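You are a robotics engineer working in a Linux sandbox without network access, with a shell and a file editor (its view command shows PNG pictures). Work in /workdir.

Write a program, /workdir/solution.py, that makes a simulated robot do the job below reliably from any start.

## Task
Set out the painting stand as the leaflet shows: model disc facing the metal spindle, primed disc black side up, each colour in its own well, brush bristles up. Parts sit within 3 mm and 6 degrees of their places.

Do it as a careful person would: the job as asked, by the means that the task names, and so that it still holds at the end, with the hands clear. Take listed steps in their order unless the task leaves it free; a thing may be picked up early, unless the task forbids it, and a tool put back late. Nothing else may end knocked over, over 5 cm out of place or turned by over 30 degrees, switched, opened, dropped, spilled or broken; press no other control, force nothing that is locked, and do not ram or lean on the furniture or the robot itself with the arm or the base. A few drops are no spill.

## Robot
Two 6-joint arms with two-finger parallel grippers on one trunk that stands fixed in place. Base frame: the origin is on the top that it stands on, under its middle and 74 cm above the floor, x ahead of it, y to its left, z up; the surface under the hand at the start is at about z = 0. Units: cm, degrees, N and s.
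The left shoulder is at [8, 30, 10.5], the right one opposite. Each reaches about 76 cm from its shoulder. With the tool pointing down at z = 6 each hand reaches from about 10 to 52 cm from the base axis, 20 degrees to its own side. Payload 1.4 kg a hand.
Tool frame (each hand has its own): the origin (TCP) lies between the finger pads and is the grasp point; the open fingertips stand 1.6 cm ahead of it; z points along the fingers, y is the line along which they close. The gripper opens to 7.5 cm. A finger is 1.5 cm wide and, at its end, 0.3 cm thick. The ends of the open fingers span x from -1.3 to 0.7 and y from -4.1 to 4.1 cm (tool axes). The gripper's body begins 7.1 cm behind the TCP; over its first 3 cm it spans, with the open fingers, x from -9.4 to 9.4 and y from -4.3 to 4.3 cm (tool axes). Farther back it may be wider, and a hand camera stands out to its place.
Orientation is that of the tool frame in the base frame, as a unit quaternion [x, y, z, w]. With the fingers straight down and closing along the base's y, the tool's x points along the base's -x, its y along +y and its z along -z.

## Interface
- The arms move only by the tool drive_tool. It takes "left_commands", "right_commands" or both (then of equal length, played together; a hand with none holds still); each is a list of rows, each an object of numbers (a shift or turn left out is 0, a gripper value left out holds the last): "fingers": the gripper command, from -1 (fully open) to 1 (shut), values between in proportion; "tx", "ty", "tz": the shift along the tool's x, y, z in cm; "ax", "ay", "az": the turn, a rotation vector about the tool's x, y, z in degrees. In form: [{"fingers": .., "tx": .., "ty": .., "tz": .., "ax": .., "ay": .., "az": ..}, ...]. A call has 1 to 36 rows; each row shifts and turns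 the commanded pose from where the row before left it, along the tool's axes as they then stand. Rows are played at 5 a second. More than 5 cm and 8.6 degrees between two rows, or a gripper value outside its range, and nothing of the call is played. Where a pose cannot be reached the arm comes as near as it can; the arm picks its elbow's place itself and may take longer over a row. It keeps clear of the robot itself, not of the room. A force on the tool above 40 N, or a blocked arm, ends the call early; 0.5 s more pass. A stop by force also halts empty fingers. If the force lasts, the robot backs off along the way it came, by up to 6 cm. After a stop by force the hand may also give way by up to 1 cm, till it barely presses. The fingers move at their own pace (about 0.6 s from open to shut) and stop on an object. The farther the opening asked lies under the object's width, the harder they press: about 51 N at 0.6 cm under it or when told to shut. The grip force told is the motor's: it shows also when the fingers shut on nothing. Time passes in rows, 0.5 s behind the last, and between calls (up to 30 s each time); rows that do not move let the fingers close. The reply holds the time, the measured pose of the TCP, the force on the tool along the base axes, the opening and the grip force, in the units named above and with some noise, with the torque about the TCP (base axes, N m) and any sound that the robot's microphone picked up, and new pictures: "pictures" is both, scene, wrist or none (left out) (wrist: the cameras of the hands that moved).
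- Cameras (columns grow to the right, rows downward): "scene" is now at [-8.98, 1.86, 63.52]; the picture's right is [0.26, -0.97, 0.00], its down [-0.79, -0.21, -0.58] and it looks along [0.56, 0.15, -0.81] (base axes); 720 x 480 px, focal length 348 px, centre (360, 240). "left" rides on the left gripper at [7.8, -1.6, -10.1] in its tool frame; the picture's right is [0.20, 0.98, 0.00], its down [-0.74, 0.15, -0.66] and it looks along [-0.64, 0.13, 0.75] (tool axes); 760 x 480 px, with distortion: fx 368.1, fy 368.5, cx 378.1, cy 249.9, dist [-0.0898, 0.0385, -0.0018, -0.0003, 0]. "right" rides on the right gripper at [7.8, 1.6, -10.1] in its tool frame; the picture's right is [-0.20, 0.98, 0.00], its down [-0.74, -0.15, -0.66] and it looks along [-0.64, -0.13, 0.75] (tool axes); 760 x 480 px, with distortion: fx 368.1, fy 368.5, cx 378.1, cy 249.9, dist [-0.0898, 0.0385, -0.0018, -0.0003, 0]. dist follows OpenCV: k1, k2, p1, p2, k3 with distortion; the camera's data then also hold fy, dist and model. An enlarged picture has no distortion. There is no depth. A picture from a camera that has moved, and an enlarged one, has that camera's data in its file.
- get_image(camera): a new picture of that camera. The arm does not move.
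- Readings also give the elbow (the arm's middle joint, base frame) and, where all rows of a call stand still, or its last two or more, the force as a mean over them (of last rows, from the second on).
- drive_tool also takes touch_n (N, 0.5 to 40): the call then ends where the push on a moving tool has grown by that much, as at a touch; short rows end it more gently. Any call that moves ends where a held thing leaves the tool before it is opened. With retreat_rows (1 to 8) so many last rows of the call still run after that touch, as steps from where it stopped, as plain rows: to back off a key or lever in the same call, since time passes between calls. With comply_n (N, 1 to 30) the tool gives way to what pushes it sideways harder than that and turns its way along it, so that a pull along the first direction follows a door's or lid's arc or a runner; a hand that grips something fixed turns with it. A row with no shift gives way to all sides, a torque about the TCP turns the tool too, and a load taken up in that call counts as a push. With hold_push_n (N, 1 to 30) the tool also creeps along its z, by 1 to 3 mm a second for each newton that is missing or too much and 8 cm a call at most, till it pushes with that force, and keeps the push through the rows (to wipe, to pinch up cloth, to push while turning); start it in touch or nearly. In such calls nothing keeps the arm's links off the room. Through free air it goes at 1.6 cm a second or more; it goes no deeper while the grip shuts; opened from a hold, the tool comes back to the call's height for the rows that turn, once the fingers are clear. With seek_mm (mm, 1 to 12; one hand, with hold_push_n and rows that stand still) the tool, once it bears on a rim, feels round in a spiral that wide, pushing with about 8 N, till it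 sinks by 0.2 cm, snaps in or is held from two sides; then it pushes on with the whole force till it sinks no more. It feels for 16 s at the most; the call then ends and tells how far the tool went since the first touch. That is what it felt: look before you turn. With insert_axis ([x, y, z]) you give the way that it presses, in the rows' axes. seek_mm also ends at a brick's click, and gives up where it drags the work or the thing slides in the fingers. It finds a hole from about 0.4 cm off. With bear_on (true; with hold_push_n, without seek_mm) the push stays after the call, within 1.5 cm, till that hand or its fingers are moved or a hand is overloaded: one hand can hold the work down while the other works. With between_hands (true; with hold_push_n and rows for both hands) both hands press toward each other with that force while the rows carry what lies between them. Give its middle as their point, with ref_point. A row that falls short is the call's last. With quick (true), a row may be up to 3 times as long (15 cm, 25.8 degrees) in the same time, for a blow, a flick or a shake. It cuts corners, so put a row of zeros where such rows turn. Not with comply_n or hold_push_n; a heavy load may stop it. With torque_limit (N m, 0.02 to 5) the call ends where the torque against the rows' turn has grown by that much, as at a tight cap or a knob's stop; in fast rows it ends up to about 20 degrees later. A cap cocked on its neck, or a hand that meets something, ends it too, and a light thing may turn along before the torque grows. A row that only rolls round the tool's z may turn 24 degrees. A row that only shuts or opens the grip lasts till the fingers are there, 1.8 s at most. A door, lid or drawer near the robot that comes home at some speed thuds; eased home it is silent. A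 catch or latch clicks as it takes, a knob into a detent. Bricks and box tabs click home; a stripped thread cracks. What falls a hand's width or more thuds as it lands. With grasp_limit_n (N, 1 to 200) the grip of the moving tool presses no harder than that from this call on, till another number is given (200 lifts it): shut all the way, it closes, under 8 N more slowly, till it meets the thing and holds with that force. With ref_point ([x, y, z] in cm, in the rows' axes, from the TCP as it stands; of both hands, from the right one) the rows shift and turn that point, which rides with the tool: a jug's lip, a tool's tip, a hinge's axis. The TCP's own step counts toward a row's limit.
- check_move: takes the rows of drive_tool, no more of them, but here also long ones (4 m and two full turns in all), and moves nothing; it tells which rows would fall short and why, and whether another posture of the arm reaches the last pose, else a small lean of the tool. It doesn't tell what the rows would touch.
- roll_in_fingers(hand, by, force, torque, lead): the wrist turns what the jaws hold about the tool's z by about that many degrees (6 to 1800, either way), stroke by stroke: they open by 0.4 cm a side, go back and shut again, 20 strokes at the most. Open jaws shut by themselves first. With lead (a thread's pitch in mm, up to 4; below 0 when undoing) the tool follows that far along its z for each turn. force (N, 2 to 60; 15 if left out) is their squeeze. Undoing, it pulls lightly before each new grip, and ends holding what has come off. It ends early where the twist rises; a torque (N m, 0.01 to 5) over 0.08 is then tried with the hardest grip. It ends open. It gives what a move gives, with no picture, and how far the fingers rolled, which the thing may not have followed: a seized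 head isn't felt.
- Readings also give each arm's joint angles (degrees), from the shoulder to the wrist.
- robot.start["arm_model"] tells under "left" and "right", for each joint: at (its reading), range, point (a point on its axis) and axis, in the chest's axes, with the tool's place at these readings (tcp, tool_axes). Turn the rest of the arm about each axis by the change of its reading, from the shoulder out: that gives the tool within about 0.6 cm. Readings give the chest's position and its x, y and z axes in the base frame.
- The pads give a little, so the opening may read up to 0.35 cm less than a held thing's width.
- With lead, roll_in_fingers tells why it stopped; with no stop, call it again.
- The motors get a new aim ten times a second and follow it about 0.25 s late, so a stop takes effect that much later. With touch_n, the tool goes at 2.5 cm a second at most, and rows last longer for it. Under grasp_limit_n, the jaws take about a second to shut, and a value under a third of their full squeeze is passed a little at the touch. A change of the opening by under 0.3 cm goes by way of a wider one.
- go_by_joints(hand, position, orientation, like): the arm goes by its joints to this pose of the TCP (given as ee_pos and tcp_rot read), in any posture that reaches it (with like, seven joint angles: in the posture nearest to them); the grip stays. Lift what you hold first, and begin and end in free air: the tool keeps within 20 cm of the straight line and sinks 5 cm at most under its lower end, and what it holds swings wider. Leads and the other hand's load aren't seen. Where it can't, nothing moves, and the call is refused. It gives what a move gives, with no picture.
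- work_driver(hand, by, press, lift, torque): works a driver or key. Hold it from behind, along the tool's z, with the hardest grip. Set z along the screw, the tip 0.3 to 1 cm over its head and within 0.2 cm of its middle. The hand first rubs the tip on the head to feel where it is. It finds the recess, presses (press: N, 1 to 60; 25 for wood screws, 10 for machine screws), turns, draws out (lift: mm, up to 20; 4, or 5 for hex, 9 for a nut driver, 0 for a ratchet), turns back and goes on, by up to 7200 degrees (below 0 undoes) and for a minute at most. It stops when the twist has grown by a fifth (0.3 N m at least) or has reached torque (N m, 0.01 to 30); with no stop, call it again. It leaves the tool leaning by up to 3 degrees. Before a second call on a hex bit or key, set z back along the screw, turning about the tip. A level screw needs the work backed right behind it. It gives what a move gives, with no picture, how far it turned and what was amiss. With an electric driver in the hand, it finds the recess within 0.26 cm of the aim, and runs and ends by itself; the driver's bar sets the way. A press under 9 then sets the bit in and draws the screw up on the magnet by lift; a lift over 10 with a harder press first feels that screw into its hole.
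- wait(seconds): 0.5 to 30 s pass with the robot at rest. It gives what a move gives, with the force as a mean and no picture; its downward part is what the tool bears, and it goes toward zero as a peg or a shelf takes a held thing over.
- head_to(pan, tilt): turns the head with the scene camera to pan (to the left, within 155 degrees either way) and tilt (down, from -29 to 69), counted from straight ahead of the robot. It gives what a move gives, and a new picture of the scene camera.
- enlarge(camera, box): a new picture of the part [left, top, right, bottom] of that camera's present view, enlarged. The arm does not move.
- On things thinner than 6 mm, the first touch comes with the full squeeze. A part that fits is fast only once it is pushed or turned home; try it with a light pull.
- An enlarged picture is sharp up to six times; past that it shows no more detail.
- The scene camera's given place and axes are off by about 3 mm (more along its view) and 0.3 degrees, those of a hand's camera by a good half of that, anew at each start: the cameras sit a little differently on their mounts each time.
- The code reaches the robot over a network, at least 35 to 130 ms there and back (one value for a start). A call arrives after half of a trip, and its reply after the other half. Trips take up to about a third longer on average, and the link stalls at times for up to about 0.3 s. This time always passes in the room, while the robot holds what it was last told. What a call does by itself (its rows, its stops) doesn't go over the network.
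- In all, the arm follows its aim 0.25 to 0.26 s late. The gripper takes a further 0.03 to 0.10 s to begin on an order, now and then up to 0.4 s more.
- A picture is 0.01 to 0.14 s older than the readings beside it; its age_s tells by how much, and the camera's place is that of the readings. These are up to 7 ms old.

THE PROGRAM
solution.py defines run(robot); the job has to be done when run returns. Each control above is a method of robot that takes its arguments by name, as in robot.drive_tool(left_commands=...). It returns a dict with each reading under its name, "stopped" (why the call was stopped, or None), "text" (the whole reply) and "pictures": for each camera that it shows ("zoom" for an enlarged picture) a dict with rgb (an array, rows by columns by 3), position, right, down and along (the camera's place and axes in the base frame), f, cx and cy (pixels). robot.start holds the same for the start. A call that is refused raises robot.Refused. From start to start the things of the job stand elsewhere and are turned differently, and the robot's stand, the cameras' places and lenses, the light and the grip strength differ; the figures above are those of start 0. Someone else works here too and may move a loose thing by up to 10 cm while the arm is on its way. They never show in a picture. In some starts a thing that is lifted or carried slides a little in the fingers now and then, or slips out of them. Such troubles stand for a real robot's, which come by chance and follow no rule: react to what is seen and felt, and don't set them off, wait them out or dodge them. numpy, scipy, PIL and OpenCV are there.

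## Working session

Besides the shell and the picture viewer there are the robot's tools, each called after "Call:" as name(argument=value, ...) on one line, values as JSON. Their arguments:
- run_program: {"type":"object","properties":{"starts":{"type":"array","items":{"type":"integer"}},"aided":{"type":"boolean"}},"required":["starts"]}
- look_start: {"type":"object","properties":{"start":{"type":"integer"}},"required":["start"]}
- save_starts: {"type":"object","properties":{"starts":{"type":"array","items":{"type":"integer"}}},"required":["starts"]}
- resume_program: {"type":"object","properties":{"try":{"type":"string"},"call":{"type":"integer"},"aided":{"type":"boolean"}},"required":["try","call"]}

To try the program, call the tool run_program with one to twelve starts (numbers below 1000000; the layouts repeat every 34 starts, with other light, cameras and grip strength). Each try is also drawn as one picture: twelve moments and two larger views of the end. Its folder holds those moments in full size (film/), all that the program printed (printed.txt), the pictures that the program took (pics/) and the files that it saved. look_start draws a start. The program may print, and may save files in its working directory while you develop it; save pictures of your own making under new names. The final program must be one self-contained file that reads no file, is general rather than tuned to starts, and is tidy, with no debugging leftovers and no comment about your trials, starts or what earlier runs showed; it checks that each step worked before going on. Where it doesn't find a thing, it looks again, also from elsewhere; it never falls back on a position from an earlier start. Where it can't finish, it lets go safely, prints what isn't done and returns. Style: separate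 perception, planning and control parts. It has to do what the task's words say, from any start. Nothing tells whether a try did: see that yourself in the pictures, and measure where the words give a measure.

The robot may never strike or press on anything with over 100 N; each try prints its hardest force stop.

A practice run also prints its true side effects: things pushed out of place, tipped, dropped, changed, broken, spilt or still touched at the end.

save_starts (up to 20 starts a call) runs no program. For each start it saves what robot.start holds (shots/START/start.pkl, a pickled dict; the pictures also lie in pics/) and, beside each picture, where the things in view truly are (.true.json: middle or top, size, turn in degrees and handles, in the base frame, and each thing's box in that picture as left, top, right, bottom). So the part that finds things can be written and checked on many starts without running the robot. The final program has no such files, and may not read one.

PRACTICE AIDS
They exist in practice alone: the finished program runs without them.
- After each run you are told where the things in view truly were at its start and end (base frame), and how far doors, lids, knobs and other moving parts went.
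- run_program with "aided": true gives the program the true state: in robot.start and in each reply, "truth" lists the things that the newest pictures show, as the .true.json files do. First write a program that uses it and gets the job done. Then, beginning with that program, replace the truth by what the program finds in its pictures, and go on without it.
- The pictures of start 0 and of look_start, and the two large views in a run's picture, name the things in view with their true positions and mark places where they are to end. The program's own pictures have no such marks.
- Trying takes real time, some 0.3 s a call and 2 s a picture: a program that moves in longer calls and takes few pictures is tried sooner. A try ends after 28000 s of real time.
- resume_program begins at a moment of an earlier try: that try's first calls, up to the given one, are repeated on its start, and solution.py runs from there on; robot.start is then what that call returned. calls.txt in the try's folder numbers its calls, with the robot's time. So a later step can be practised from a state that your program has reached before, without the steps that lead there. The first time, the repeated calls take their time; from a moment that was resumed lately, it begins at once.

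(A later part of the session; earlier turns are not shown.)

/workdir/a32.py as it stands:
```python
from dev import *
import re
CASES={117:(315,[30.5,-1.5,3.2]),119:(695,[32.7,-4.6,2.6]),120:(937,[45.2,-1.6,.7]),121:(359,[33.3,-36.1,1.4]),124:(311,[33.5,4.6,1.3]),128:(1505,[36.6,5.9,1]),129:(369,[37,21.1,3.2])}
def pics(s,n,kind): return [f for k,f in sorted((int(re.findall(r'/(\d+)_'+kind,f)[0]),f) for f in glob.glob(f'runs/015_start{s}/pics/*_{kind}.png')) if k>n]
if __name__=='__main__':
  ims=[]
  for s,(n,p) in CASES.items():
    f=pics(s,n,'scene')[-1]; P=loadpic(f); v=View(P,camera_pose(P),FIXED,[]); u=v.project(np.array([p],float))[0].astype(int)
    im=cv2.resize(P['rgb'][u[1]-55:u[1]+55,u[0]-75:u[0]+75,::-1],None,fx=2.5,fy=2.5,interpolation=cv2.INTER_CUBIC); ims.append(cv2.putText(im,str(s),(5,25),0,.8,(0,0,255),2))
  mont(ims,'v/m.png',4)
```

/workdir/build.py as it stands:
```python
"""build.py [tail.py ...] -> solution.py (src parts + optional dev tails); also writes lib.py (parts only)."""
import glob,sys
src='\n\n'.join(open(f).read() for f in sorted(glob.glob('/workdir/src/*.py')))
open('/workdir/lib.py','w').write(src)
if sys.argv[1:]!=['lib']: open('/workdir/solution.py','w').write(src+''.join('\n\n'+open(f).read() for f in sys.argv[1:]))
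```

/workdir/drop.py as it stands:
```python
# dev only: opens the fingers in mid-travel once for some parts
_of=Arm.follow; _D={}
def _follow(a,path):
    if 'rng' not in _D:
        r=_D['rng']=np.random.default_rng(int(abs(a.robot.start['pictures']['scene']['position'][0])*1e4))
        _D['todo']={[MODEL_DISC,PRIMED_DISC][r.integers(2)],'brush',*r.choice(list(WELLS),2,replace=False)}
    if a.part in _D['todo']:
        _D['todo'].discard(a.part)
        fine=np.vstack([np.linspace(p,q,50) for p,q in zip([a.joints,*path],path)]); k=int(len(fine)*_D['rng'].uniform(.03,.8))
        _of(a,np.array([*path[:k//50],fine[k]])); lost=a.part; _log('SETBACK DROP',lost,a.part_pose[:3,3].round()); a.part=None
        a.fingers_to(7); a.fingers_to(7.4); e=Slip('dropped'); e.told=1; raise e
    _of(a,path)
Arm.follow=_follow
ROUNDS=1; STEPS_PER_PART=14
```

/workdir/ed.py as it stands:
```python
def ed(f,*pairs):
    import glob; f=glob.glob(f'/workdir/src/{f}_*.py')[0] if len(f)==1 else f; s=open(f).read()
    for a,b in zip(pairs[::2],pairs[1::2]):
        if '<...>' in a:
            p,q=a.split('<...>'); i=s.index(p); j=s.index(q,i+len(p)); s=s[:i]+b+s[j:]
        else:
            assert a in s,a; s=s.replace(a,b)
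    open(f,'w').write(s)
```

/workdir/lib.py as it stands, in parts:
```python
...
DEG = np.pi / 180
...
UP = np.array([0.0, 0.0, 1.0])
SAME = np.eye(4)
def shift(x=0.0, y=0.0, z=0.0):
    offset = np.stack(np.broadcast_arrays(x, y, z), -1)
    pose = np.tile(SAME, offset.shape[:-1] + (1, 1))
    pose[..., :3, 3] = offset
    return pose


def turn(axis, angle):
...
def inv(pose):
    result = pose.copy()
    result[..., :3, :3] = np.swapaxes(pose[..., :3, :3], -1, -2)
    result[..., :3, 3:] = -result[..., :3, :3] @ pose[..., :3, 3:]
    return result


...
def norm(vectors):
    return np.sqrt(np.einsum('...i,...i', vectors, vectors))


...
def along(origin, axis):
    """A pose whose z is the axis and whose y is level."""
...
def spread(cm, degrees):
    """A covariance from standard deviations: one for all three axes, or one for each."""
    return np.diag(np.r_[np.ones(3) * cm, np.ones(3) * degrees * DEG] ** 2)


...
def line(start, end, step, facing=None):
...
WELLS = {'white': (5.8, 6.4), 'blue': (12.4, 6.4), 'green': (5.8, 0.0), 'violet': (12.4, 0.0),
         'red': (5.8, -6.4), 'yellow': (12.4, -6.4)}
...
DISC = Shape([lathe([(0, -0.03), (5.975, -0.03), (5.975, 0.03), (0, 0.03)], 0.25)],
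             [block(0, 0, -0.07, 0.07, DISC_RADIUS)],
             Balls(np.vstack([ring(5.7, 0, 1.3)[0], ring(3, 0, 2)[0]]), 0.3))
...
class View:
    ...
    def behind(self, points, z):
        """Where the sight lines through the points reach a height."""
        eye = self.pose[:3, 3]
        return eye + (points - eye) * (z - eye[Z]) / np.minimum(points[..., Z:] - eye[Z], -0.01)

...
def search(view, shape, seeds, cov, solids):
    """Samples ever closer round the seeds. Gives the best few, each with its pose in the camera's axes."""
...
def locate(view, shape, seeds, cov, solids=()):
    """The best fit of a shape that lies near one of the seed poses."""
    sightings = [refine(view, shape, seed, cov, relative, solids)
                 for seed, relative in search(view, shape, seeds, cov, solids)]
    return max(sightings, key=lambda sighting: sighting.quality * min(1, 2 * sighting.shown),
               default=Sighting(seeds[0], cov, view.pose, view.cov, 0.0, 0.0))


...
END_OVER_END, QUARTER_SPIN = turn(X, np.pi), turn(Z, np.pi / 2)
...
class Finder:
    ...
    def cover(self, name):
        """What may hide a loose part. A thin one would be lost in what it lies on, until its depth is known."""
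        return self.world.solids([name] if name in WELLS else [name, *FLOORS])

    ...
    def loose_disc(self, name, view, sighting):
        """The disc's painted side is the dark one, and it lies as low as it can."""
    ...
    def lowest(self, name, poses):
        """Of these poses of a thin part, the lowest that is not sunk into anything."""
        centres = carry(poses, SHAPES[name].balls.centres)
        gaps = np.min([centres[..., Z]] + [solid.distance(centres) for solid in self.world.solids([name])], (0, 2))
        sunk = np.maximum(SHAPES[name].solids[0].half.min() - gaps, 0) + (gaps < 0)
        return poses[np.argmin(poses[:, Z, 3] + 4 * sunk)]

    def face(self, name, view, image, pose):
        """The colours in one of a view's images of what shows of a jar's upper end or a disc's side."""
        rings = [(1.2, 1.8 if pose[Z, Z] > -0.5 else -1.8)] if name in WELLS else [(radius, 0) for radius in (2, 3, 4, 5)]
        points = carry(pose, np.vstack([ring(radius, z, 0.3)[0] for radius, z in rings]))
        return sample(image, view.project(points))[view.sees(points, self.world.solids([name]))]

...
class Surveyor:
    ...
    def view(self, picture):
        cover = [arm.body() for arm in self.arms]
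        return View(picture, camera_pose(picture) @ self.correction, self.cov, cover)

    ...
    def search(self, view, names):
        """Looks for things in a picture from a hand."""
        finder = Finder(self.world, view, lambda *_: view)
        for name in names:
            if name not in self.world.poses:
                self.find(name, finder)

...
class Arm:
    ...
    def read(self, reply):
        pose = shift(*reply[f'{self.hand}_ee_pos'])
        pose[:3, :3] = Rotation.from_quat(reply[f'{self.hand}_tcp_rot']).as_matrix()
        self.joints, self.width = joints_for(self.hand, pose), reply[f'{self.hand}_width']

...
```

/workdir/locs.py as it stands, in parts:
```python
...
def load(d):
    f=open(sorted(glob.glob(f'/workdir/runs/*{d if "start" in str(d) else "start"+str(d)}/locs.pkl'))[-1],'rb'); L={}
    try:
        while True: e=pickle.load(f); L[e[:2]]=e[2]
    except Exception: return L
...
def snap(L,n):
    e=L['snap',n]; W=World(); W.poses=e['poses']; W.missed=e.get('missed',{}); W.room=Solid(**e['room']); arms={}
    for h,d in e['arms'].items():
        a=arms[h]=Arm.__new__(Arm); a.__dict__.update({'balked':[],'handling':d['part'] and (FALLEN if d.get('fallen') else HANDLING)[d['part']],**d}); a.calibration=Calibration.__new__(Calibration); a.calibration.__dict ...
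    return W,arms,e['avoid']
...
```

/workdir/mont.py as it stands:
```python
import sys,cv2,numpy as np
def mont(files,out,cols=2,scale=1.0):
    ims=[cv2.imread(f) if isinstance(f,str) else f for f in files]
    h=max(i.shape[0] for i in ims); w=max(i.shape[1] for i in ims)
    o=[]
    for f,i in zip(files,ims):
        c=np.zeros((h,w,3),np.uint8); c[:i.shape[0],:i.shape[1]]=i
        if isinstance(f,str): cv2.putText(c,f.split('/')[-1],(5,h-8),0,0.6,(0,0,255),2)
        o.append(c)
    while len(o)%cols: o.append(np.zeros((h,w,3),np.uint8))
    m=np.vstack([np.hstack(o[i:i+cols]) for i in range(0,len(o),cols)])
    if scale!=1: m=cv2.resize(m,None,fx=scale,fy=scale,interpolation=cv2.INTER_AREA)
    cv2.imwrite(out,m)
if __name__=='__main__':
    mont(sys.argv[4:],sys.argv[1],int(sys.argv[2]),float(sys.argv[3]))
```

Call:
run_program(starts=[136,138,140,144,146,147,148,151], aided=true)

```text
start 136: the program ran to its end; ended at 902 s after 490 calls; force stops 0; side effects: none; picture: runs/020_start136/film.png
truly, at the start (base frame, cm): painting stand middle [32.0, 15.7, 4.9], turned -90.0 degrees; model flower disc middle [34.9, 41.9, 7.0], turned -85.0 degrees; primed black disc middle [27.9, 41.3, 7.0], turned -85.0 degrees; white paint jar middle [11.5, -5.1, 2.3], turned 61.0 degrees; blue paint jar middle [12.9, -12.9, 2.3], turned -81.0 degrees; green paint jar middle [14.0, 19.3, 2.3], turned -57.0 degrees; violet paint jar middle [25.6, -27.2, 2.8], turned -17.0 degrees; red paint jar middle [41.6, -21.5, 3.2], turned 92.0 degrees; yellow paint jar middle [37.9, -27.8, 2.8], turned 107.0 degrees; blue flat brush middle [40.6, -12.0, 9.9], turned -92.0 degrees; twin disc holder middle [31.1, 41.6, 1.6], turned -85.0 degrees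; painting stand leaflet middle [58.8, 27.5, 13.3], turned -95.0 degrees; paint jar board middle [32.7, -15.3, 1.8], turned -92.0 degrees; brush box middle [27.0, -62.3, 1.0], turned 1.0 degrees; red tub middle [24.6, -69.7, 1.8], turned -87.0 degrees
truly, at the end (base frame, cm): painting stand middle [32.0, 15.7, 4.9], turned -90.0 degrees; model flower disc middle [43.0, 39.8, 1.8], turned -103.0 degrees; primed black disc middle [29.3, 23.5, 8.6], turned -67.0 degrees; white paint jar middle [38.5, 9.9, 3.7], turned 102.0 degrees; blue paint jar middle [38.5, 3.4, 3.7], turned -15.0 degrees; green paint jar middle [32.1, 10.0, 3.7], turned -90.0 degrees; violet paint jar middle [25.4, -2.4, 2.0], turned 92.0 degrees; red paint jar middle [25.7, 10.0, 3.7], turned 118.0 degrees; yellow paint jar middle [30.4, -3.0, 2.5], turned 180.0 degrees; blue flat brush middle [36.5, 15.4, 9.4], turned 83.0 degrees; painting stand leaflet middle [58.8, 27.5, 13.3], turned -95.0 degrees; twin disc holder middle [31.1, 41.6, 1.6], turned -85.0 degrees; paint jar board middle [32.7, -15.3, 1.8], turned -92.0 degrees
Not in place: model disc, violet, yellow

start 138: the program ran to its end; ended at 893 s after 483 calls; force stops 0; side effects: none; picture: runs/020_start138/film.png
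truly, at the start (base frame, cm): painting stand middle [31.7, 15.9, 4.9], turned -86.0 degrees; model flower disc middle [34.2, 43.7, 7.0], turned -92.0 degrees; primed black disc middle [27.2, 44.0, 7.0], turned -92.0 degrees; white paint jar middle [15.6, -23.0, 2.3], turned 138.0 degrees; blue paint jar middle [45.8, -32.2, 2.3], turned 82.0 degrees; green paint jar middle [14.4, -3.0, 2.3], turned -66.0 degrees; violet paint jar middle [16.5, -13.9, 2.3], turned 176.0 degrees; red paint jar middle [57.6, -13.1, 2.3], turned -48.0 degrees; yellow paint jar middle [22.9, -29.5, 2.3], turned 80.0 degrees; blue flat brush middle [40.7, -10.0, 9.9], turned -89.0 degrees; painting stand leaflet middle [59.5, 26.4, 13.3], turned -95.0 degrees; twin disc holder middle [30.4, 43.9, 1.6], turned -92.0 degrees; paint jar board middle [33.0, -13.7, 1.8], turned -89.0 degrees; brush box middle [27.0, -62.3, 1.0], turned 1.0 degrees; red tub middle [24.6, -69.7, 1.8], turned -87.0 degrees
truly, at the end (base frame, cm): painting stand middle [31.7, 15.9, 4.9], turned -86.0 degrees; model flower disc middle [44.1, 41.1, 0.1], turned -90.0 degrees; primed black disc middle [28.4, 23.6, 8.6], turned -40.0 degrees; white paint jar middle [38.5, 10.5, 3.7], turned -34.0 degrees; blue paint jar middle [38.9, 3.9, 3.7], turned 131.0 degrees; green paint jar middle [32.1, 10.2, 3.7], turned -12.0 degrees; violet paint jar middle [32.5, 3.7, 3.7], turned -126.0 degrees; red paint jar middle [25.6, 9.7, 3.7], turned 25.0 degrees; yellow paint jar middle [26.1, 3.1, 3.7], turned 84.0 degrees; blue flat brush middle [36.2, 15.8, 9.4], turned 123.0 degrees; painting stand leaflet middle [59.5, 26.4, 13.3], turned -95.0 degrees; twin disc holder middle [30.4, 43.9, 1.6], turned -92.0 degrees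; paint jar board middle [33.0, -13.7, 1.8], turned -89.0 degrees
Not in place: model disc

start 140: the program ran to its end; ended at 622 s after 397 calls; force stops 0; side effects: none; picture: runs/020_start140/film.png
truly, at the start (base frame, cm): painting stand middle [31.9, 20.8, 4.9], turned -83.0 degrees; model flower disc middle [34.8, 46.3, 7.0], turned -91.0 degrees; primed black disc middle [27.8, 46.4, 7.0], turned -91.0 degrees; white paint jar middle [11.2, 3.1, 2.3], turned 69.0 degrees; blue paint jar middle [14.2, -3.9, 2.3], turned -97.0 degrees; green paint jar middle [26.4, -9.3, 3.2], turned 66.0 degrees; violet paint jar middle [38.5, -19.6, 3.2], turned 107.0 degrees; red paint jar middle [17.2, -26.3, 2.3], turned 42.0 degrees; yellow paint jar middle [59.2, -4.5, 2.3], turned -20.0 degrees; blue flat brush middle [40.4, -7.9, 9.9], turned -90.0 degrees; painting stand leaflet middle [59.0, 25.8, 13.3], turned -93.0 degrees; twin disc holder middle [31.1, 46.4, 1.6], turned -91.0 degrees; paint jar board middle [32.6, -11.5, 1.8], turned -90.0 degrees; brush box middle [27.0, -57.3, 1.0], turned 1.0 degrees
truly, at the end (base frame, cm): painting stand middle [31.9, 20.8, 4.9], turned -83.0 degrees; model flower disc middle [34.2, 40.3, 3.3], turned -25.0 degrees; primed black disc middle [28.2, 28.3, 8.6], turned -67.0 degrees; white paint jar middle [39.0, 15.9, 3.7], turned 117.0 degrees; blue paint jar middle [39.8, 9.3, 3.7], turned -54.0 degrees; green paint jar middle [32.7, 15.1, 3.7], turned 78.0 degrees; violet paint jar middle [33.4, 8.6, 3.7], turned 158.0 degrees; red paint jar middle [26.4, 14.3, 3.7], turned 130.0 degrees; yellow paint jar middle [51.6, 2.2, 2.0], turned 50.0 degrees; blue flat brush middle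 [42.6, 14.7, 3.3], turned -163.0 degrees; painting stand leaflet middle [59.0, 25.8, 13.3], turned -93.0 degrees; twin disc holder middle [31.0, 46.4, 1.6], turned -91.0 degrees
Not in place: model disc, yellow, brush

start 144: the program ran to its end; ended at 559 s after 351 calls; force stops 0; side effects: none; picture: runs/020_start144/film.png
truly, at the start (base frame, cm): painting stand middle [32.3, 14.0, 4.9], turned -90.0 degrees; model flower disc middle [33.9, 43.7, 7.0], turned -86.0 degrees; primed black disc middle [26.9, 43.3, 7.0], turned -86.0 degrees; white paint jar middle [15.0, -5.3, 2.3], turned 76.0 degrees; blue paint jar middle [15.9, -23.0, 2.3], turned 95.0 degrees; green paint jar middle [54.2, -20.6, 2.3], turned -18.0 degrees; violet paint jar middle [39.0, -22.8, 3.2], turned 54.0 degrees; red paint jar middle [14.9, -15.8, 2.3], turned -178.0 degrees; yellow paint jar middle [32.8, -12.9, 3.2], turned -172.0 degrees; blue flat brush middle [40.4, -12.9, 9.9], turned -90.0 degrees; paint jar board middle [32.6, -16.5, 1.8], turned -90.0 degrees; twin disc holder middle [30.2, 43.5, 1.6], turned -86.0 degrees; painting stand leaflet middle [60.9, 12.2, 13.3], turned -90.0 degrees; brush box middle [27.0, -62.3, 1.0], turned 1.0 degrees; red tub middle [24.6, -69.7, 1.8], turned -87.0 degrees
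truly, at the end (base frame, cm): painting stand middle [32.3, 14.0, 4.9], turned -90.0 degrees; model flower disc middle [36.2, 37.9, 3.3], turned -93.0 degrees; primed black disc middle [27.0, 43.3, 7.0], turned -86.0 degrees; white paint jar middle [38.8, 8.2, 3.7], turned 156.0 degrees; blue paint jar middle [38.7, 1.6, 3.7], turned 60.0 degrees; green paint jar middle [32.3, 8.3, 3.7], turned -23.0 degrees; violet paint jar middle [32.4, 1.6, 3.7], turned 84.0 degrees; red paint jar middle [26.0, 8.2, 3.7], turned -123.0 degrees; yellow paint jar middle [26.0, 1.6, 3.7], turned 53.0 degrees; blue flat brush middle [36.8, 13.6, 9.4], turned 82.0 degrees; twin disc holder middle [30.2, 43.5, 1.6], turned -86.0 degrees; painting stand leaflet middle [60.9, 12.2, 13.3], turned -90.0 degrees; paint jar board middle [32.6, -16.5, 1.8], turned -90.0 degrees
Not in place: model disc, primed disc

start 146: the program ran to its end; ended at 668 s after 448 calls; force stops 0; side effects: none; picture: runs/020_start146/film.png
truly, at the start (base frame, cm): painting stand middle [32.6, 14.3, 4.9], turned -89.0 degrees; model flower disc middle [34.4, 38.8, 7.0], turned -88.0 degrees; primed black disc middle [27.4, 38.6, 7.0], turned -88.0 degrees; white paint jar middle [16.8, -26.3, 2.3], turned -6.0 degrees; blue paint jar middle [31.8, -11.8, 3.2], turned 80.0 degrees; green paint jar middle [18.6, 4.7, 2.3], turned 88.0 degrees; violet paint jar middle [37.2, -20.8, 3.2], turned -34.0 degrees; red paint jar middle [11.2, -9.6, 2.3], turned 75.0 degrees; yellow paint jar middle [59.0, -15.7, 2.3], turned -169.0 degrees; blue flat brush middle [40.4, -12.9, 9.9], turned -90.0 degrees; twin disc holder middle [30.6, 38.7, 1.6], turned -88.0 degrees; paint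 jar board middle [32.6, -16.5, 1.8], turned -90.0 degrees; painting stand leaflet middle [57.3, 21.4, 13.3], turned -82.0 degrees; brush box middle [27.0, -62.3, 1.0], turned 1.0 degrees; red tub middle [24.6, -69.7, 1.8], turned -87.0 degrees
truly, at the end (base frame, cm): 
Not in place: model disc, brush

start 147: the program ran to its end; ended at 693 s after 436 calls; force stops 0; side effects: none; picture: runs/020_start147/film.png
truly, at the start (base frame, cm): painting stand middle [25.5, 19.4, 4.9], turned -89.0 degrees; model flower disc middle [35.2, 44.5, 7.0], turned -111.0 degrees; white paint jar middle [14.9, -3.2, 2.3], turned 36.0 degrees; blue paint jar middle [6.8, -14.8, 2.3], turned -11.0 degrees; green paint jar middle [21.5, -26.5, 2.3], turned -64.0 degrees; violet paint jar middle [39.3, -12.4, 3.2], turned 65.0 degrees; red paint jar middle [17.3, -14.9, 2.3], turned 157.0 degrees; yellow paint jar middle [31.3, -17.0, 3.2], turned 71.0 degrees; blue flat brush middle [40.4, -7.9, 9.9], turned -90.0 degrees; twin disc holder middle [31.7, 45.8, 1.6], turned -111.0 degrees; painting stand leaflet middle [58.6, 20.2, 13.3], turned -87.0 degrees; paint jar board middle [32.6, -11.5, 1.8], turned -90.0 degrees
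truly, at the end (base frame, cm): painting stand middle [25.5, 19.4, 4.9], turned -89.0 degrees; model flower disc middle [32.8, 27.7, 6.9], turned -89.0 degrees; primed black disc middle [22.6, 27.2, 8.6], turned -1.0 degrees; white paint jar middle [32.0, 13.7, 3.7], turned 83.0 degrees; blue paint jar middle [32.0, 7.1, 3.7], turned 68.0 degrees; green paint jar middle [25.5, 13.6, 3.7], turned -162.0 degrees; violet paint jar middle [25.6, 7.0, 3.7], turned 56.0 degrees; red paint jar middle [19.2, 13.5, 3.7], turned 61.0 degrees; yellow paint jar middle [19.2, 7.0, 3.7], turned 121.0 degrees; blue flat brush middle [30.0, 19.0, 9.4], turned 92.0 degrees; painting stand leaflet middle [58.6, 20.2, 13.3], turned -87.0 degrees; twin disc holder middle [31.5, 45.9, 1.6], turned -111.0 degrees
The stand is set out.

start 148: the program ran to its end; ended at 894 s after 441 calls; force stops 0; side effects: none; picture: runs/020_start148/film.png
truly, at the start (base frame, cm): painting stand middle [26.0, 9.8, 4.9], turned -83.0 degrees; model flower disc middle [30.2, 37.4, 7.0], turned -98.0 degrees; primed black disc middle [23.3, 38.4, 7.0], turned -98.0 degrees; white paint jar middle [34.9, -26.2, 3.2], turned 125.0 degrees; blue paint jar middle [42.5, -38.7, 2.3], turned -177.0 degrees; green paint jar middle [53.3, -15.4, 2.3], turned -24.0 degrees; violet paint jar middle [34.8, -13.1, 3.2], turned 0.0 degrees; red paint jar middle [20.9, -38.0, 2.3], turned -3.0 degrees; yellow paint jar middle [6.4, -12.8, 2.3], turned -15.0 degrees; blue flat brush middle [35.4, -17.9, 9.9], turned -90.0 degrees; painting stand leaflet middle [51.2, 16.2, 13.3], turned -92.0 degrees; twin disc holder middle [26.5, 38.0, 1.6], turned -98.0 degrees; paint jar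 board middle [27.6, -21.5, 1.8], turned -90.0 degrees; brush box middle [22.0, -67.3, 1.0], turned 1.0 degrees
truly, at the end (base frame, cm): painting stand middle [26.0, 9.8, 4.9], turned -83.0 degrees; model flower disc middle [32.2, 18.9, 6.9], turned -83.0 degrees; primed black disc middle [39.7, 19.1, 3.1], turned -50.0 degrees; white paint jar middle [33.1, 4.9, 3.7], turned 162.0 degrees; blue paint jar middle [33.9, -1.7, 3.7], turned -100.0 degrees; green paint jar middle [26.7, 4.1, 3.7], turned 33.0 degrees; violet paint jar middle [27.6, -2.5, 3.7], turned -51.0 degrees; red paint jar middle [20.3, 3.2, 3.7], turned 38.0 degrees; yellow paint jar middle [21.2, -3.4, 3.7], turned -23.0 degrees; blue flat brush middle [33.1, -8.3, 3.4], turned 15.0 degrees; painting stand leaflet middle [51.2, 16.2, 13.3], turned -92.0 degrees; paint jar board middle [27.6, -21.5, 1.8], turned -90.0 degrees; twin disc holder middle [26.5, 38.0, 1.6], turned -98.0 degrees
Not in place: primed disc, brush

start 151: the program ran to its end; ended at 742 s after 501 calls; force stops 0; side effects: none; picture: runs/020_start151/film.png
truly, at the start (base frame, cm): painting stand middle [27.3, 9.0, 4.9], turned -90.0 degrees; model flower disc middle [30.4, 38.9, 7.0], turned -86.0 degrees; primed black disc middle [23.4, 38.4, 7.0], turned -86.0 degrees; white paint jar middle [20.7, -22.4, 3.2], turned -60.0 degrees; blue paint jar middle [22.0, -36.4, 2.3], turned 81.0 degrees; green paint jar middle [32.9, -28.7, 3.2], turned -92.0 degrees; violet paint jar middle [30.1, -39.0, 2.3], turned 21.0 degrees; red paint jar middle [12.4, -8.3, 2.3], turned -53.0 degrees; yellow paint jar middle [11.8, -20.4, 2.3], turned 94.0 degrees; blue flat brush middle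 [35.4, -17.9, 9.9], turned -90.0 degrees; painting stand leaflet middle [51.0, 16.5, 13.3], turned -88.0 degrees; paint jar board middle [27.6, -21.5, 1.8], turned -90.0 degrees; twin disc holder middle [26.6, 38.6, 1.6], turned -86.0 degrees; brush box middle [22.0, -67.3, 1.0], turned 1.0 degrees
truly, at the end (base frame, cm): painting stand middle [27.3, 9.0, 4.9], turned -90.0 degrees; model flower disc middle [34.7, 17.3, 6.9], turned -90.0 degrees; primed black disc middle [15.6, 38.1, 1.9], turned -69.0 degrees; white paint jar middle [33.7, 3.3, 3.7], turned 20.0 degrees; blue paint jar middle [33.7, -3.4, 3.7], turned 144.0 degrees; green paint jar middle [27.3, 3.1, 3.7], turned -52.0 degrees; violet paint jar middle [27.3, -3.3, 3.7], turned -9.0 degrees; red paint jar middle [20.9, 3.1, 3.7], turned -31.0 degrees; yellow paint jar middle [20.8, -3.4, 3.7], turned 49.0 degrees; blue flat brush middle [30.5, 2.9, 3.2], turned -174.0 degrees; painting stand leaflet middle [51.0, 16.5, 13.3], turned -88.0 degrees; twin disc holder middle [26.6, 38.6, 1.6], turned -86.0 degrees; paint jar board middle [27.6, -21.5, 1.8], turned -90.0 degrees
Not in place: primed disc, brush
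```

```bash
cd /workdir; python3 ev.py 020 | grep -v "FINAL\|END"
```

```text
136 mod [61 DROP model disc [37. 41. 10.]] mod HAND LAY_ [89 model disc does not show in fingers] mod HAND LAY_ [114 model disc does not show in fingers] mod HAND LAY_ [140 model disc does not show in fingers] mod HAND LAY_ [165 model disc does not show in fingers] mod HAND LAY_ [192 model disc does not show in fingers] mod HAND LAY_ [218 model disc does not show in fingers] pri HAND +2 whi blu gre vio [358 DROP violet [31. 0. 12.]] vio [374 no hand can bring violet to its place] red yel [410 DROP yellow [32. -8. 16.]] yel [423 no hand can bring yellow to its place] bru [434 DROP brush [40. -3. 15.]] bru FALL0 HAND 
138 mod [60 DROP model disc [37. 41. 11.]] mod [82 left hand does not get to its aim] mod [88 model disc is not where it was] mod [94 model disc is not where it was] mod [100 model disc is not where it was] mod [106 model disc is not where it was] mod [120 left hand does not get to its aim] mod [126 model disc is not where it was] mod [132 model disc is not where it was] mod [138 model disc is not where it was] mod [144 model disc is not where it was] mod [150 model disc is not where it was] mod [156 model disc is not where it was] pri HAND whi [207 DROP white [34. 9. 13.]] whi HAND blu [268 DROP blue [49. -28. 14.]] blu gre vio red yel bru [420 DROP brush [39. -1. 16.]] bru FALL0 HAND 
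140 mod [61 DROP model disc [36. 44. 10.]] mod [78 no hand can bring model disc to its place] pri LAY_ [98 primed disc does not show in fingers] pri HAND [174 primed disc does not go into its place] +1 whi blu gre [247 DROP green [30. -3. 9.]] gre vio red yel [352 DROP yellow [35. 5. 18.]] yel [369 no hand can bring yellow to its place] bru [379 DROP brush [42. 17. 20.]] bru [391 no hand can bring brush to its place] 
144 mod [60 DROP model disc [40. 39. 11.]] mod FALL0 [86 fingers missed model disc] mod [90 no hand can bring model disc to its place] pri [94 primed disc is not where it was] pri [97 no hand can bring primed disc to its place] whi [106 DROP white [19. -4. 8.]] whi blu gre [172 DROP green [50. -12. 11.]] gre vio red yel bru [305 DROP brush [39. -1. 17.]] bru FALL0 
146 mod [65 DROP model disc [41. 33. 11.]] mod FALL0 [100 fingers missed model disc] mod FALL0 [115 fingers missed model disc] mod FALL0 [129 fingers missed model disc] mod [132 no hand can bring model disc to its place] pri HAND whi blu [203 blue is not where it was] blu gre vio red [299 DROP red [19. -3. 9.]] red yel [353 DROP yellow [29. 4. 13.]] yel bru [416 DROP brush [35. 12. 18.]] bru [445 no hand can bring brush to its place] 
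147 mod pri HAND [83 DROP primed disc [32. 44. 12.]] pri FALL0 <108 twin disc holder [31.5, 45.9, 1.6] -111.0 0> HAND whi [150 DROP white [28. 7. 9.]] whi blu gre vio +1 red [276 DROP red [21. 6. 11.]] red yel bru [366 DROP brush [35. 7. 17.]] bru HAND STR-mod 
148 mod pri HAND [95 DROP primed disc [38. 18. 19.]] pri [109 no hand can bring primed disc to its place] whi [113 white is not where it was] whi +7 blu gre [190 DROP green [54. -18. 9.]] gre +2 vio [240 DROP violet [32. -11. 9.]] vio red yel bru [332 DROP brush [31. 1. 19.]] bru [353 brush is not where it was] bru [359 brush is not where it was] bru [365 brush is not where it was] bru [371 brush is not where it was] bru [377 brush is not where it was] bru [383 brush is not where it was] bru [389 brush is not where it was] bru [395 brush is not where it was] bru [401 brush is not where it was] bru [407 brush is not where it was] bru [413 brush is not where it was] bru [419 brush is not where it was] STR-mod 
151 mod pri HAND [94 DROP primed disc [25. 40. 12.]] pri [141 primed disc is not where it was] pri [148 primed disc is not where it was] pri [154 primed disc is not where it was] pri [160 primed disc is not where it was] pri [166 primed disc is not where it was] pri [172 primed disc is not where it was] pri [178 primed disc is not where it was] pri [184 primed disc is not where it was] pri [190 primed disc is not where it was] pri [196 primed disc is not where it was] pri [202 primed disc is not where it was] pri [208 primed disc is not where it was] whi blu [253 DROP blue [45. -21. 16.]] blu gre vio red [357 DROP red [14. -7. 9.]] red yel bru [440 DROP brush [24. 10. 22.]] bru [463 no hand can bring brush to its place] STR-mod STR-mod 
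```

```bash
cd /workdir && p(){ awk -v a=$2 -v b=$3 '$1>=a && $1<=b' runs/020_start$1/log.txt | grep -E "$4" | cut -c1-170; echo; }; p 136 62 89 "disc|hold|grip|hand_over"; p 138 61 88 "disc|glide|grip"; p 140 79 98 "disc|hold|grip|put_d";  p 144 61 90 "disc|glide|grip"; p 146 66 100 "find -> model|disc hand|truth model|glide|grip"
```

```text
 62  148     truth model disc [39.1, 40.7, 8.9] -105.0 73
 65  149   loc69 disc head q 1.00 sh 0.38 obj 0.31 3.2 cam 0.00 0.0
 66  149   loc70 disc head q 0.40 sh 0.45 obj 0.48 3.0 cam 0.01 0.0
 67  149   loc71 disc head q 0.23 sh 0.75 obj 0.99 9.5 cam 0.00 0.0
 68  149   loc72 disc head q 0.95 sh 1.00 obj 9.51 11.2 cam 0.00 0.0
 68  149  find -> model disc [68.82 -30.84 4.55] [0.59 0. 0.8]
 69  149   loc73 disc head q 1.00 sh 0.39 obj 0.02 0.3 cam 0.00 0.0
 69  149  find -> primed disc [27.44 41.46 7.09] [-0.99 -0.1 0.06]
 70  158    truth model disc [43.0, 39.8, 1.8] -103.0 17
 71  158  pick_up model disc ======== real 232
 71  158   grip right -57
 74  176    loc74 disc hand q 0.89 sh 1.00 obj 0.13 3.6 cam 0.05 0.1
 77  179   grip -> width 0.0
 78  180   hand_over 17.2 right [50.34 -4.56 28.13] handover
 80  193    measure_hold 0.0
 81  193     loc75 disc hand q 0.02 sh 0.62 obj 0.01 0.0 cam 0.02 0.0
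 81  193     loc76 disc head q 0.02 sh 0.69 obj 0.01 0.0 cam 0.01 0.0
 81  193     loc77 disc head q 0.02 sh 0.69 obj 0.01 0.0 cam 0.01 0.0
 81  193     loc78 disc hand q 0.02 sh 0.62 obj 0.01 0.0 cam 0.02 0.0
 81  193     loc79 disc hand q 0.03 sh 0.62 obj 0.13 0.1 cam 0.02 0.0
 81  193     loc80 disc head q 0.02 sh 0.69 obj 0.05 0.1 cam 0.01 0.0
 81  193     loc81 disc head q 0.02 sh 0.69 obj 0.05 0.1 cam 0.01 0.0
 81  193     loc82 disc hand q 0.03 sh 0.62 obj 0.13 0.1 cam 0.02 0.0
 81  193     loc83 disc hand q 0.00 sh 0.00 obj 0.00 0.0 cam 0.00 0.0
 81  193     loc84 disc head q 0.01 sh 0.49 obj 1.49 7.1 cam 0.01 0.0
 81  193     loc85 disc head q 0.01 sh 0.49 obj 1.49 7.1 cam 0.01 0.0
 81  193     loc86 disc hand q 0.00 sh 0.00 obj 0.00 0.0 cam 0.00 0.0
 89  210     SETBACK the model disc does not show in the fingers

 61  148     truth model disc [44.1, 41.1, 0.1] -90.0 0
 65  149   loc68 disc head q 1.00 sh 0.31 obj 0.28 3.1 cam 0.00 0.0
 66  149   loc69 disc head q 0.18 sh 0.41 obj 0.91 9.0 cam 0.00 0.0
 67  149   loc70 disc head q 0.27 sh 0.75 obj 0.12 0.6 cam 0.00 0.0
 68  149   loc71 disc head q 0.88 sh 1.00 obj 14.07 11.5 cam 0.00 0.0
 68  149  find -> model disc [65.03 -19.4 7.47] [0.61 0. 0.8]
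 69  149   loc72 disc head q 1.00 sh 0.31 obj 0.02 0.2 cam 0.00 0.0
 69  149  find -> primed disc [27.01 43.96 7.03] [-1. 0.04 0.05]
 71  160  pick_up model disc ======== real 239
 71  160   grip left -57
 74  169    loc73 disc hand q 0.77 sh 0.78 obj 0.35 2.3 cam 0.60 0.7
 75  170    glide -> [61.07 -14.97 11.21] err [0.02 0.1 0.1] 0.5 3.23
 76  171    glide -> [62.94 -16.36 9.66] err [-0.11 0.06 -0.2] 0.2 3.23
 77  172    glide -> [62.94 -16.36 9.66] err [-0.04 0.18 -0.57] 0.6 3.23
 78  173    glide -> [62.94 -16.36 9.66] err [-0.19 0.03 -0.55] 0.6 3.23
 79  174    glide -> [62.94 -16.36 9.66] err [-0.04 0.26 -0.86] 0.8 3.23
 80  174     glide -> [62.9 -16.1 8.81] err [-0.23 0.08 -1.07] 0.9 3.23
 82  177    glide -> [60.19 -14.16 9.88] err [-0.16 0.12 -0.77] 0.8 3.23
 85  182    loc74 disc head q 0.86 sh 1.00 obj 0.30 0.2 cam 0.00 0.0
 85  182   find -> model disc [65.11 -19.11 7.42] [0.6 -0. 0.8]
 85  182  pick_up model disc ======== real 261
 85  182   grip left -57
 88  191    loc75 disc hand q 0.61 sh 0.67 obj 0.54 0.9 cam 0.50 0.4
 88  191    SETBACK the model disc is not where it was

 79  166  pick_up primed disc ======== real 264
 79  166   grip right 57
 82  175    loc83 disc hand q 0.74 sh 0.89 obj 0.51 3.2 cam 0.44 0.3
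 87  180   grip -> width 0.0
 88  181   put_down 2.0 right [27.83 28.36 8.54]
 91  192    measure_hold 0.0
 92  192     loc85 disc hand q 0.16 sh 0.61 obj 0.11 1.1 cam 0.16 0.2
 92  192     loc86 disc head q 0.23 sh 0.89 obj 0.22 0.9 cam 0.28 0.1
 92  192     loc87 disc head q 0.23 sh 0.89 obj 0.22 0.9 cam 0.28 0.1
 92  192     loc88 disc hand q 0.16 sh 0.61 obj 0.11 1.1 cam 0.16 0.2
 92  192     loc89 disc hand q 0.23 sh 0.49 obj 1.78 11.2 cam 0.10 0.1
 92  192     loc90 disc head q 0.28 sh 0.91 obj 1.53 8.8 cam 0.08 0.1
 92  192     loc91 disc head q 0.28 sh 0.91 obj 1.53 8.8 cam 0.08 0.1
 92  192     loc92 disc hand q 0.23 sh 0.49 obj 1.78 11.2 cam 0.10 0.1
 92  192     loc93 disc hand q 0.00 sh 0.00 obj 0.00 0.0 cam 0.00 0.0
 92  192     loc94 disc head q 0.28 sh 0.81 obj 4.73 1.1 cam 0.02 0.0
 92  192     loc95 disc head q 0.28 sh 0.81 obj 4.73 1.1 cam 0.02 0.0
 92  192     loc96 disc hand q 0.00 sh 0.00 obj 0.00 0.0 cam 0.00 0.0
 98  207     SETBACK the primed disc does not show in the fingers

 61  150     truth model disc [36.9, 38.7, 3.3] -90.0 180
 66  151   loc73 disc head q 0.39 sh 0.33 obj 0.41 2.6 cam 0.00 0.0
 67  151   loc74 disc head q 0.00 sh 0.00 obj 0.00 0.0 cam 0.00 0.0
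 68  151   loc75 disc head q 0.22 sh 0.75 obj 0.33 0.3 cam 0.00 0.0
 69  151   loc76 disc head q 0.93 sh 1.00 obj 3.49 0.9 cam 0.00 0.0
 69  151  find -> model disc [36.64 38.9 3.25] [0. 0. -1.]
 70  151   loc77 disc head q 1.00 sh 0.27 obj 0.02 0.3 cam 0.00 0.0
 71  151   loc78 disc head q 0.35 sh 0.30 obj 0.68 7.9 cam 0.00 0.0
 72  151   loc79 disc head q 0.00 sh 0.00 obj 0.00 0.0 cam 0.00 0.0
 73  151   loc80 disc head q 0.21 sh 1.00 obj 0.16 0.4 cam 0.01 0.0
 74  151   loc81 disc head q 0.81 sh 1.00 obj 0.24 11.2 cam 0.00 0.0
 74  151  find -> primed disc [72.21 -21.11 1.89] [-0.6 0. -0.8]
 76  167  pick_up model disc ======== real 255
 76  167   grip left FALLEN 0
 79  179    loc82 disc hand q 0.96 sh 0.94 obj 0.19 0.9 cam 0.04 0.1
 80  181    glide -> [34.2 36.6 7.87] err [-0.03 0.09 0.14] 0.3 6.26
 81  182    glide -> [34.18 36.63 5.47] err [0.04 0.04 -0.05] 0.3 6.26
 82  184    glide -> [34.18 36.64 4.57] err [-0.03 -0.01 0.25] 0.2 6.24
 83  185    truth model disc [36.3, 38.1, 3.3] -90.0 178
 84  186     glide -> [34.36 36.8 4.82] err [-0.04 -0.02 0.05] 0.2 0.0
 85  187     truth model disc [36.2, 37.9, 3.3] -93.0 179
 86  188    glide -> [34.3 36.79 8.64] err [-0.04 0.05 0.01] 0.0 6.2
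 86  188    SETBACK the fingers missed the model disc
 90  193    loc87 disc head q 0.89 sh 0.70 obj 0.71 0.2 cam 0.00 0.0
 90  193   find -> model disc [36.37 38.37 2.86] [0. -0. -1.]
 90  193  pick_up model disc ======== real 302
 90  193   SETBACK no hand can bring the model disc to its place

 66  149     truth model disc [29.9, 52.2, 0.2] 150.0 179
 75  150  find -> model disc None
 83  150  find -> model disc None
 89  164   find -> model disc [29.92 51.58 0.07] [0. 0. -1.]
 89  164   grip left FALLEN 0
 92  180    loc95 disc hand q 0.94 sh 0.93 obj 0.18 0.9 cam 0.08 0.0
 93  182    glide -> [32.78 50.04 4.51] err [-0.01 0.21 -0.03] 0.2 6.23
 94  183    glide -> [32.76 50.07 2.11] err [0.02 0.12 0.03] 0.3 6.23
 95  183    glide -> [32.76 50.07 2.11] err [-0.02 0.03 -0.09] 0.0 6.23
 96  185    glide -> [32.76 50.07 1.21] err [-0.02 0.05 0.52] 0.2 6.23
 97  186    truth model disc [29.2, 52.6, 0.1] 150.0 180
 98  187     glide -> [32.94 50.13 1.76] err [-0.05 0.02 0.09] 0.3 0.0
100  190    glide -> [32.97 50.16 5.67] err [0.1 0.1 -0.15] 0.2 6.2
```

```bash
cd /workdir && export OMP_NUM_THREADS=1 && grep -h "disc h\|find -> primed" runs/020_start151/log.txt | awk '$1>=94 && $1<=141' | grep -v "q 0.[0-4]" | cut -c1-110; grep -h "brush h\|find -> brush\|truth brush" runs/020_start148/log.txt | awk '$1>=332 && $1<=353' | cut -c1-110; python3 locs.py 020_start136 72 74 s020_start138 73 s020_start144 82 s020_start146 95
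```

```text
102  196   loc102 disc head q 1.00 sh 0.85 obj 12.10 7.8 cam 0.00 0.0
102  196  find -> primed disc [24.23 40.89 7.41] [0.59 -0.07 0.8]
111  206    loc112 disc head q 0.59 sh 0.76 obj 6.79 19.8 cam 0.00 0.0
113  206   find -> primed disc None
122  216    loc121 disc head q 0.59 sh 0.76 obj 6.97 19.8 cam 0.00 0.0
123  216   find -> primed disc None
132  228    loc127 disc head q 0.57 sh 0.73 obj 6.55 17.9 cam 0.00 0.0
134  228    loc129 disc head q 0.87 sh 0.85 obj 4.10 22.7 cam 0.00 0.0
134  228   find -> primed disc [35.78 7.56 4.55] [-0.78 0. -0.62]
141  246    loc130 disc hand q 0.55 sh 0.97 obj 0.15 4.0 cam 0.02 0.1
333  546     truth brush [33.1, -8.3, 3.4] 15.0 89
341  547   loc260 brush head q 0.05 sh 0.82 obj 0.37 2.5 cam 0.00 0.0
342  547   loc261 brush head q 0.19 sh 0.85 obj 1.09 8.0 cam 0.00 0.0
343  547   loc262 brush head q 0.80 sh 0.83 obj 0.65 1.8 cam 0.00 0.0
343  547   loc263 brush head q 0.84 sh 0.94 obj 0.36 0.3 cam 0.00 0.0
343  547   loc264 brush head q 0.78 sh 0.87 obj 0.13 0.3 cam 0.00 0.0
343  547  find -> brush [33.13 -8.03 3.03] [0.39 -0.9 -0.2]
350  555    loc271 brush head q 0.88 sh 0.94 obj 0.18 2.5 cam 0.00 0.0
350  555   find -> brush [33.06 -8.11 3.18] [0.38 -0.91 -0.18]
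353  572    loc272 brush hand q 0.61 sh 0.75 obj 1.36 3.0 cam 0.08 0.1
```

View /workdir/v/m.png

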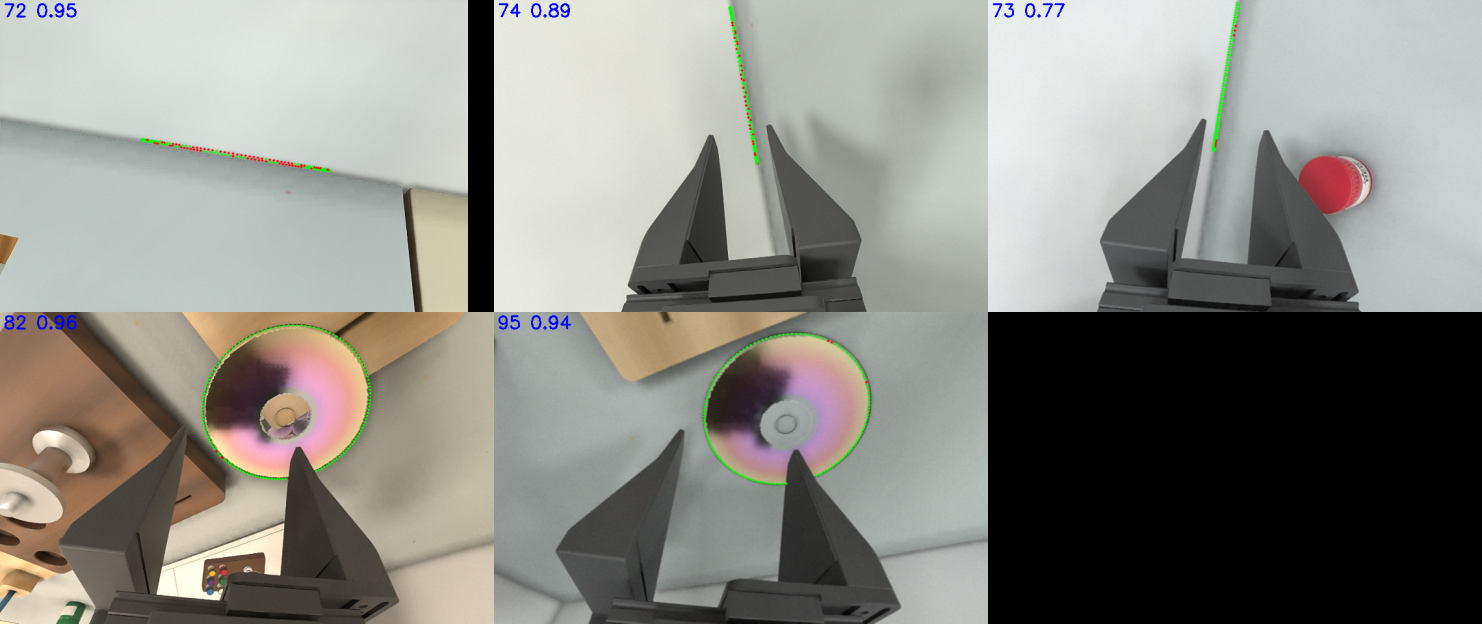

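```bash
cd /workdir; cat a33.py; grep -n -A22 "class FakeRobot" dev.py | cut -c1-200
```

```text
"""extracts the dropped-part cases of run 015 into drops.pkl: world before, overview after, truth"""
from locs import *
import re
from a32 import pics
out=[]
for s in (117,119,120,121,124,127,128,129):
    L=load(f'015_start{s}'); log=open(f'runs/015_start{s}/log.txt').read().split('\n')
    T={int(l.split()[0]):float(l.split()[1]) for l in open(f'runs/015_start{s}/calls.txt') if l[0].isdigit()}
    for i,l in enumerate(log):
        m=re.search(r'^ *(\d+).*DROP (.*) \[',l)
        if not m: continue
        n,name=int(m[1]),m[2]; j=next(j for j in range(i,len(log)) if 'survey ->' in log[j])
        tr=[x for x in log[i:j] if f'truth {name}' in x]
        if not tr: continue
        v=[float(x) for x in re.findall(r'-?[\d.]+',tr[-1].split(name)[1])]
        W,arms,_=snap(L,max(k[1] for k in L if k[0]=='snap' and k[1]<=n))
        ks=[int(re.search(r'loc(\d+)',x)[1]) for x in log[i:j] if ' loc' in x]
        out.append(dict(s=s,n=n,name=name,true=v,poses=W.poses,room=vars(W.room),cal={h:a.calibration.values for h,a in arms.items()},ks=ks))
        print(s,n,name,v,'|',' '.join(x.split()[2][3:]+':'+x.split()[6] for x in log[i:j] if ' loc' in x)[:110],[x.split('->')[1] for x in log[i:j] if f'find -> {name}' in x][-1:])
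pickle.dump(out,open('drops.pkl','wb'))
26:class FakeRobot:
27-    """overview + stored zooms; enlarge composes from the sharpest stored pictures"""
28-    def __init__(s,scene,zooms=()): s.scene,s.zooms,s.n=scene,sorted(zooms,key=lambda p:p['f']),0
29-    def get_image(s,camera): return {'pictures':{'scene':s.scene}}
30-    def enlarge(s,camera,box):
31-        s.n+=1; k=720/(box[2]-box[0]); p=dict(s.scene); p['f']*=k; p['cx']=(p['cx']-box[0])*k; p['cy']=(p['cy']-box[1])*k
32-        for z in sorted(s.zooms,key=lambda z:np.hypot(z['cx']-360-(p['cx']-360)*z['f']/p['f'],z['cy']-240-(p['cy']-240)*z['f']/p['f'])):
33-            r=z['f']/p['f']
34-            if .5<r<1.2 and np.hypot(z['cx']-360-(p['cx']-360)*r,z['cy']-240-(p['cy']-240)*r)<110: return {'pictures':{'zoom':z}}
35-        p['rgb']=cv2.resize(s.scene['rgb'][box[1]:box[3],box[0]:box[2]],(720,480),interpolation=cv2.INTER_CUBIC); return {'pictures':{'zoom':p}}
```

```bash
cd /workdir && export OMP_NUM_THREADS=1 && cat > a36.py <<'E'
"""a36.py RUN: adds the dropped-part cases of a drop run to drops.pkl (state at the parked survey)"""
from locs import *
import re
run=sys.argv[1]; out=[c for c in pickle.load(open('drops.pkl','rb')) if f'/{run}_' not in c.get('dir','')]
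for d in sorted(glob.glob(f'runs/{run}_start*')):
    s=int(d.split('start')[1]); L=load(d[5:]); log=open(d+'/log.txt').read().split('\n')
    for i,l in enumerate(log):
        m=re.search(r'^ *(\d+).*DROP (.*) \[',l)
        if not m: continue
        n,name=int(m[1]),m[2]; js=[j for j in range(i,len(log)) if 'survey ->' in log[j]][:2]
        tr=[x for x in log[i:js[-1]] if f'truth {name}' in x]
        if not tr: continue
        v=[float(x) for x in re.findall(r'-?[\d.]+',tr[-1].split(name)[1])]
        W,arms,_=snap(L,max(k[1] for k in L if k[0]=='snap' and k[1]<=n))
        out.append(dict(s=s,dir=d,n=int(log[js[0]].split()[0]),name=name,true=v,poses=W.poses,room=vars(W.room),cal={h:a.calibration.values for h,a in arms.items()}))
pickle.dump(out,open('drops.pkl','wb'))
E
python3 a36.py 020 && cat > e1.py <<'E'
from ed import ed
ed('e', '''    def loose_disc(self, name, view, sighting):<...>    def loose_brush''', '''    def loose_disc(self, name, view, sighting):
        """Of the two tilts that look alike, the disc has that at which it lies lower. Its painted side is the dark one."""
        sight = along(sighting.pose[:3, 3], (view.pose - sighting.pose)[:3, 3])
        facing, hsv = sight[:3, Z] @ sighting.pose[:3, Z], self.face(name, self.overview, self.overview.hsv, sighting.pose)
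        painted = np.sum((hsv[:, 2] < 0.42) & (hsv[:, 1] < 0.25)) > 0.25 * len(hsv)
        pose = sighting.pose @ (SAME if painted == (facing > 0) else END_OVER_END)
        mirrored = locate(view, DISC, [sight @ turn(Z, np.pi) @ inv(sight) @ pose], spread(0.3, (3, 3, 0)), self.cover(name))
        poses = []
        for pose in (pose, mirrored.pose):
            if abs(pose[Z, Z]) > np.cos(3.5 * DEG):
                pose = along(pose[:3, 3], pose[:3, Z] * UP)
            lifts = view.behind(pose[:3, 3], np.arange(0.07, 12, 0.02)[:, None]) - pose[:3, 3]
            poses += list(shift(*lifts[norm(lifts) < norm(lifts).min() + 2.5].T) @ pose)
        # Seen edge on, a disc would fit any straight line.
        return sighting._replace(pose=self.lowest(name, np.array(poses)), cov=spread(0.2, (1.5, 1.5, 0)),
                                 quality=sighting.quality * (abs(facing) > 0.25))

''', '''        return best._replace(quality=''', '''        return best._replace(cov=spread((0.15, 0.3, 0.4), (4, 2, 0)), quality=''',
'''            yield [before], spread(0.3, 3)
''', '''            yield [before], spread(0.3, 3) if name in WELLS else spread((0.3, 0.3, 0.06), (3, 3, 0))
''')
ed('f', 'opening=6.25, sink=0.5', 'opening=6.25, sink=1.4')
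E
python3 e1.py && python3 build.py lib && timeout 550 python3 t8.py 136 138:mod 140:mod 140:yel 140:bru 144:mod 146:bru 147:pri 148:pri 148:bru 151:pri 151:bru plan | cut -c1-130
```

```text
136 model  [43.0, 39.8, 1.8, -103.0, 17.0] None  4s 0s
136 violet [26.0, -2.7, 2.0, 89.0, 90.0] None  1s 0s
136 yellow [30.4, -3.0, 2.5, 179.0, 105.0] None  1s 0s
136 brush [34.1, -11.2, 1.3, 156.0, 90.0] err [0.01 0.24 0.05] tilt 90 q 1.08 sh 1.00 9 right FALLEN 1s 6s
138 model  [44.1, 41.1, 0.1, -90.0, 0.0] None  3s 0s
140 model  [34.3, 40.4, 3.3, -25.0, 180.0] err [-0.38  0.11 -0.07] tilt 180 q 0.80 sh 0.85 14 left FALLEN 3s 4s
140 yellow [51.6, 2.2, 2.0, 50.0, 90.0] err [-0.32  0.12 -0.01] tilt 90 q 0.87 sh 1.00 inf None  1s 1s
140 brush [42.6, 14.7, 3.3, -163.0, 70.0] err [-16.3  -72.02  -2.85] tilt 90 q 0.75 sh 0.87 inf None  2s 0s
144 model  [36.9, 38.7, 3.3, -90.0, 180.0] err [-0.29  0.13 -0.07] tilt 180 q 0.76 sh 1.00 11 left FALLEN 3s 5s
147 primed [27.5, 44.3, 3.3, -88.0, 180.0] err [ 0.1   0.12 -0.11] tilt 180 q 0.88 sh 1.00 11 left FALLEN 3s 1s
148 primed [39.7, 19.1, 3.1, -50.0, 31.0] None  4s 0s
148 brush [33.1, -8.3, 3.4, 15.0, 89.0] err [-0.36  0.43  0.14] tilt 104 q 0.98 sh 0.94 14 right  2s 8s
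151 primed [15.6, 38.1, 1.9, -69.0, 162.0] None  3s 0s
151 brush [30.5, 2.9, 3.2, -174.0, 90.0] err [0.03 0.02 0.05] tilt 90 q 1.01 sh 0.84 inf None  2s 0s
```

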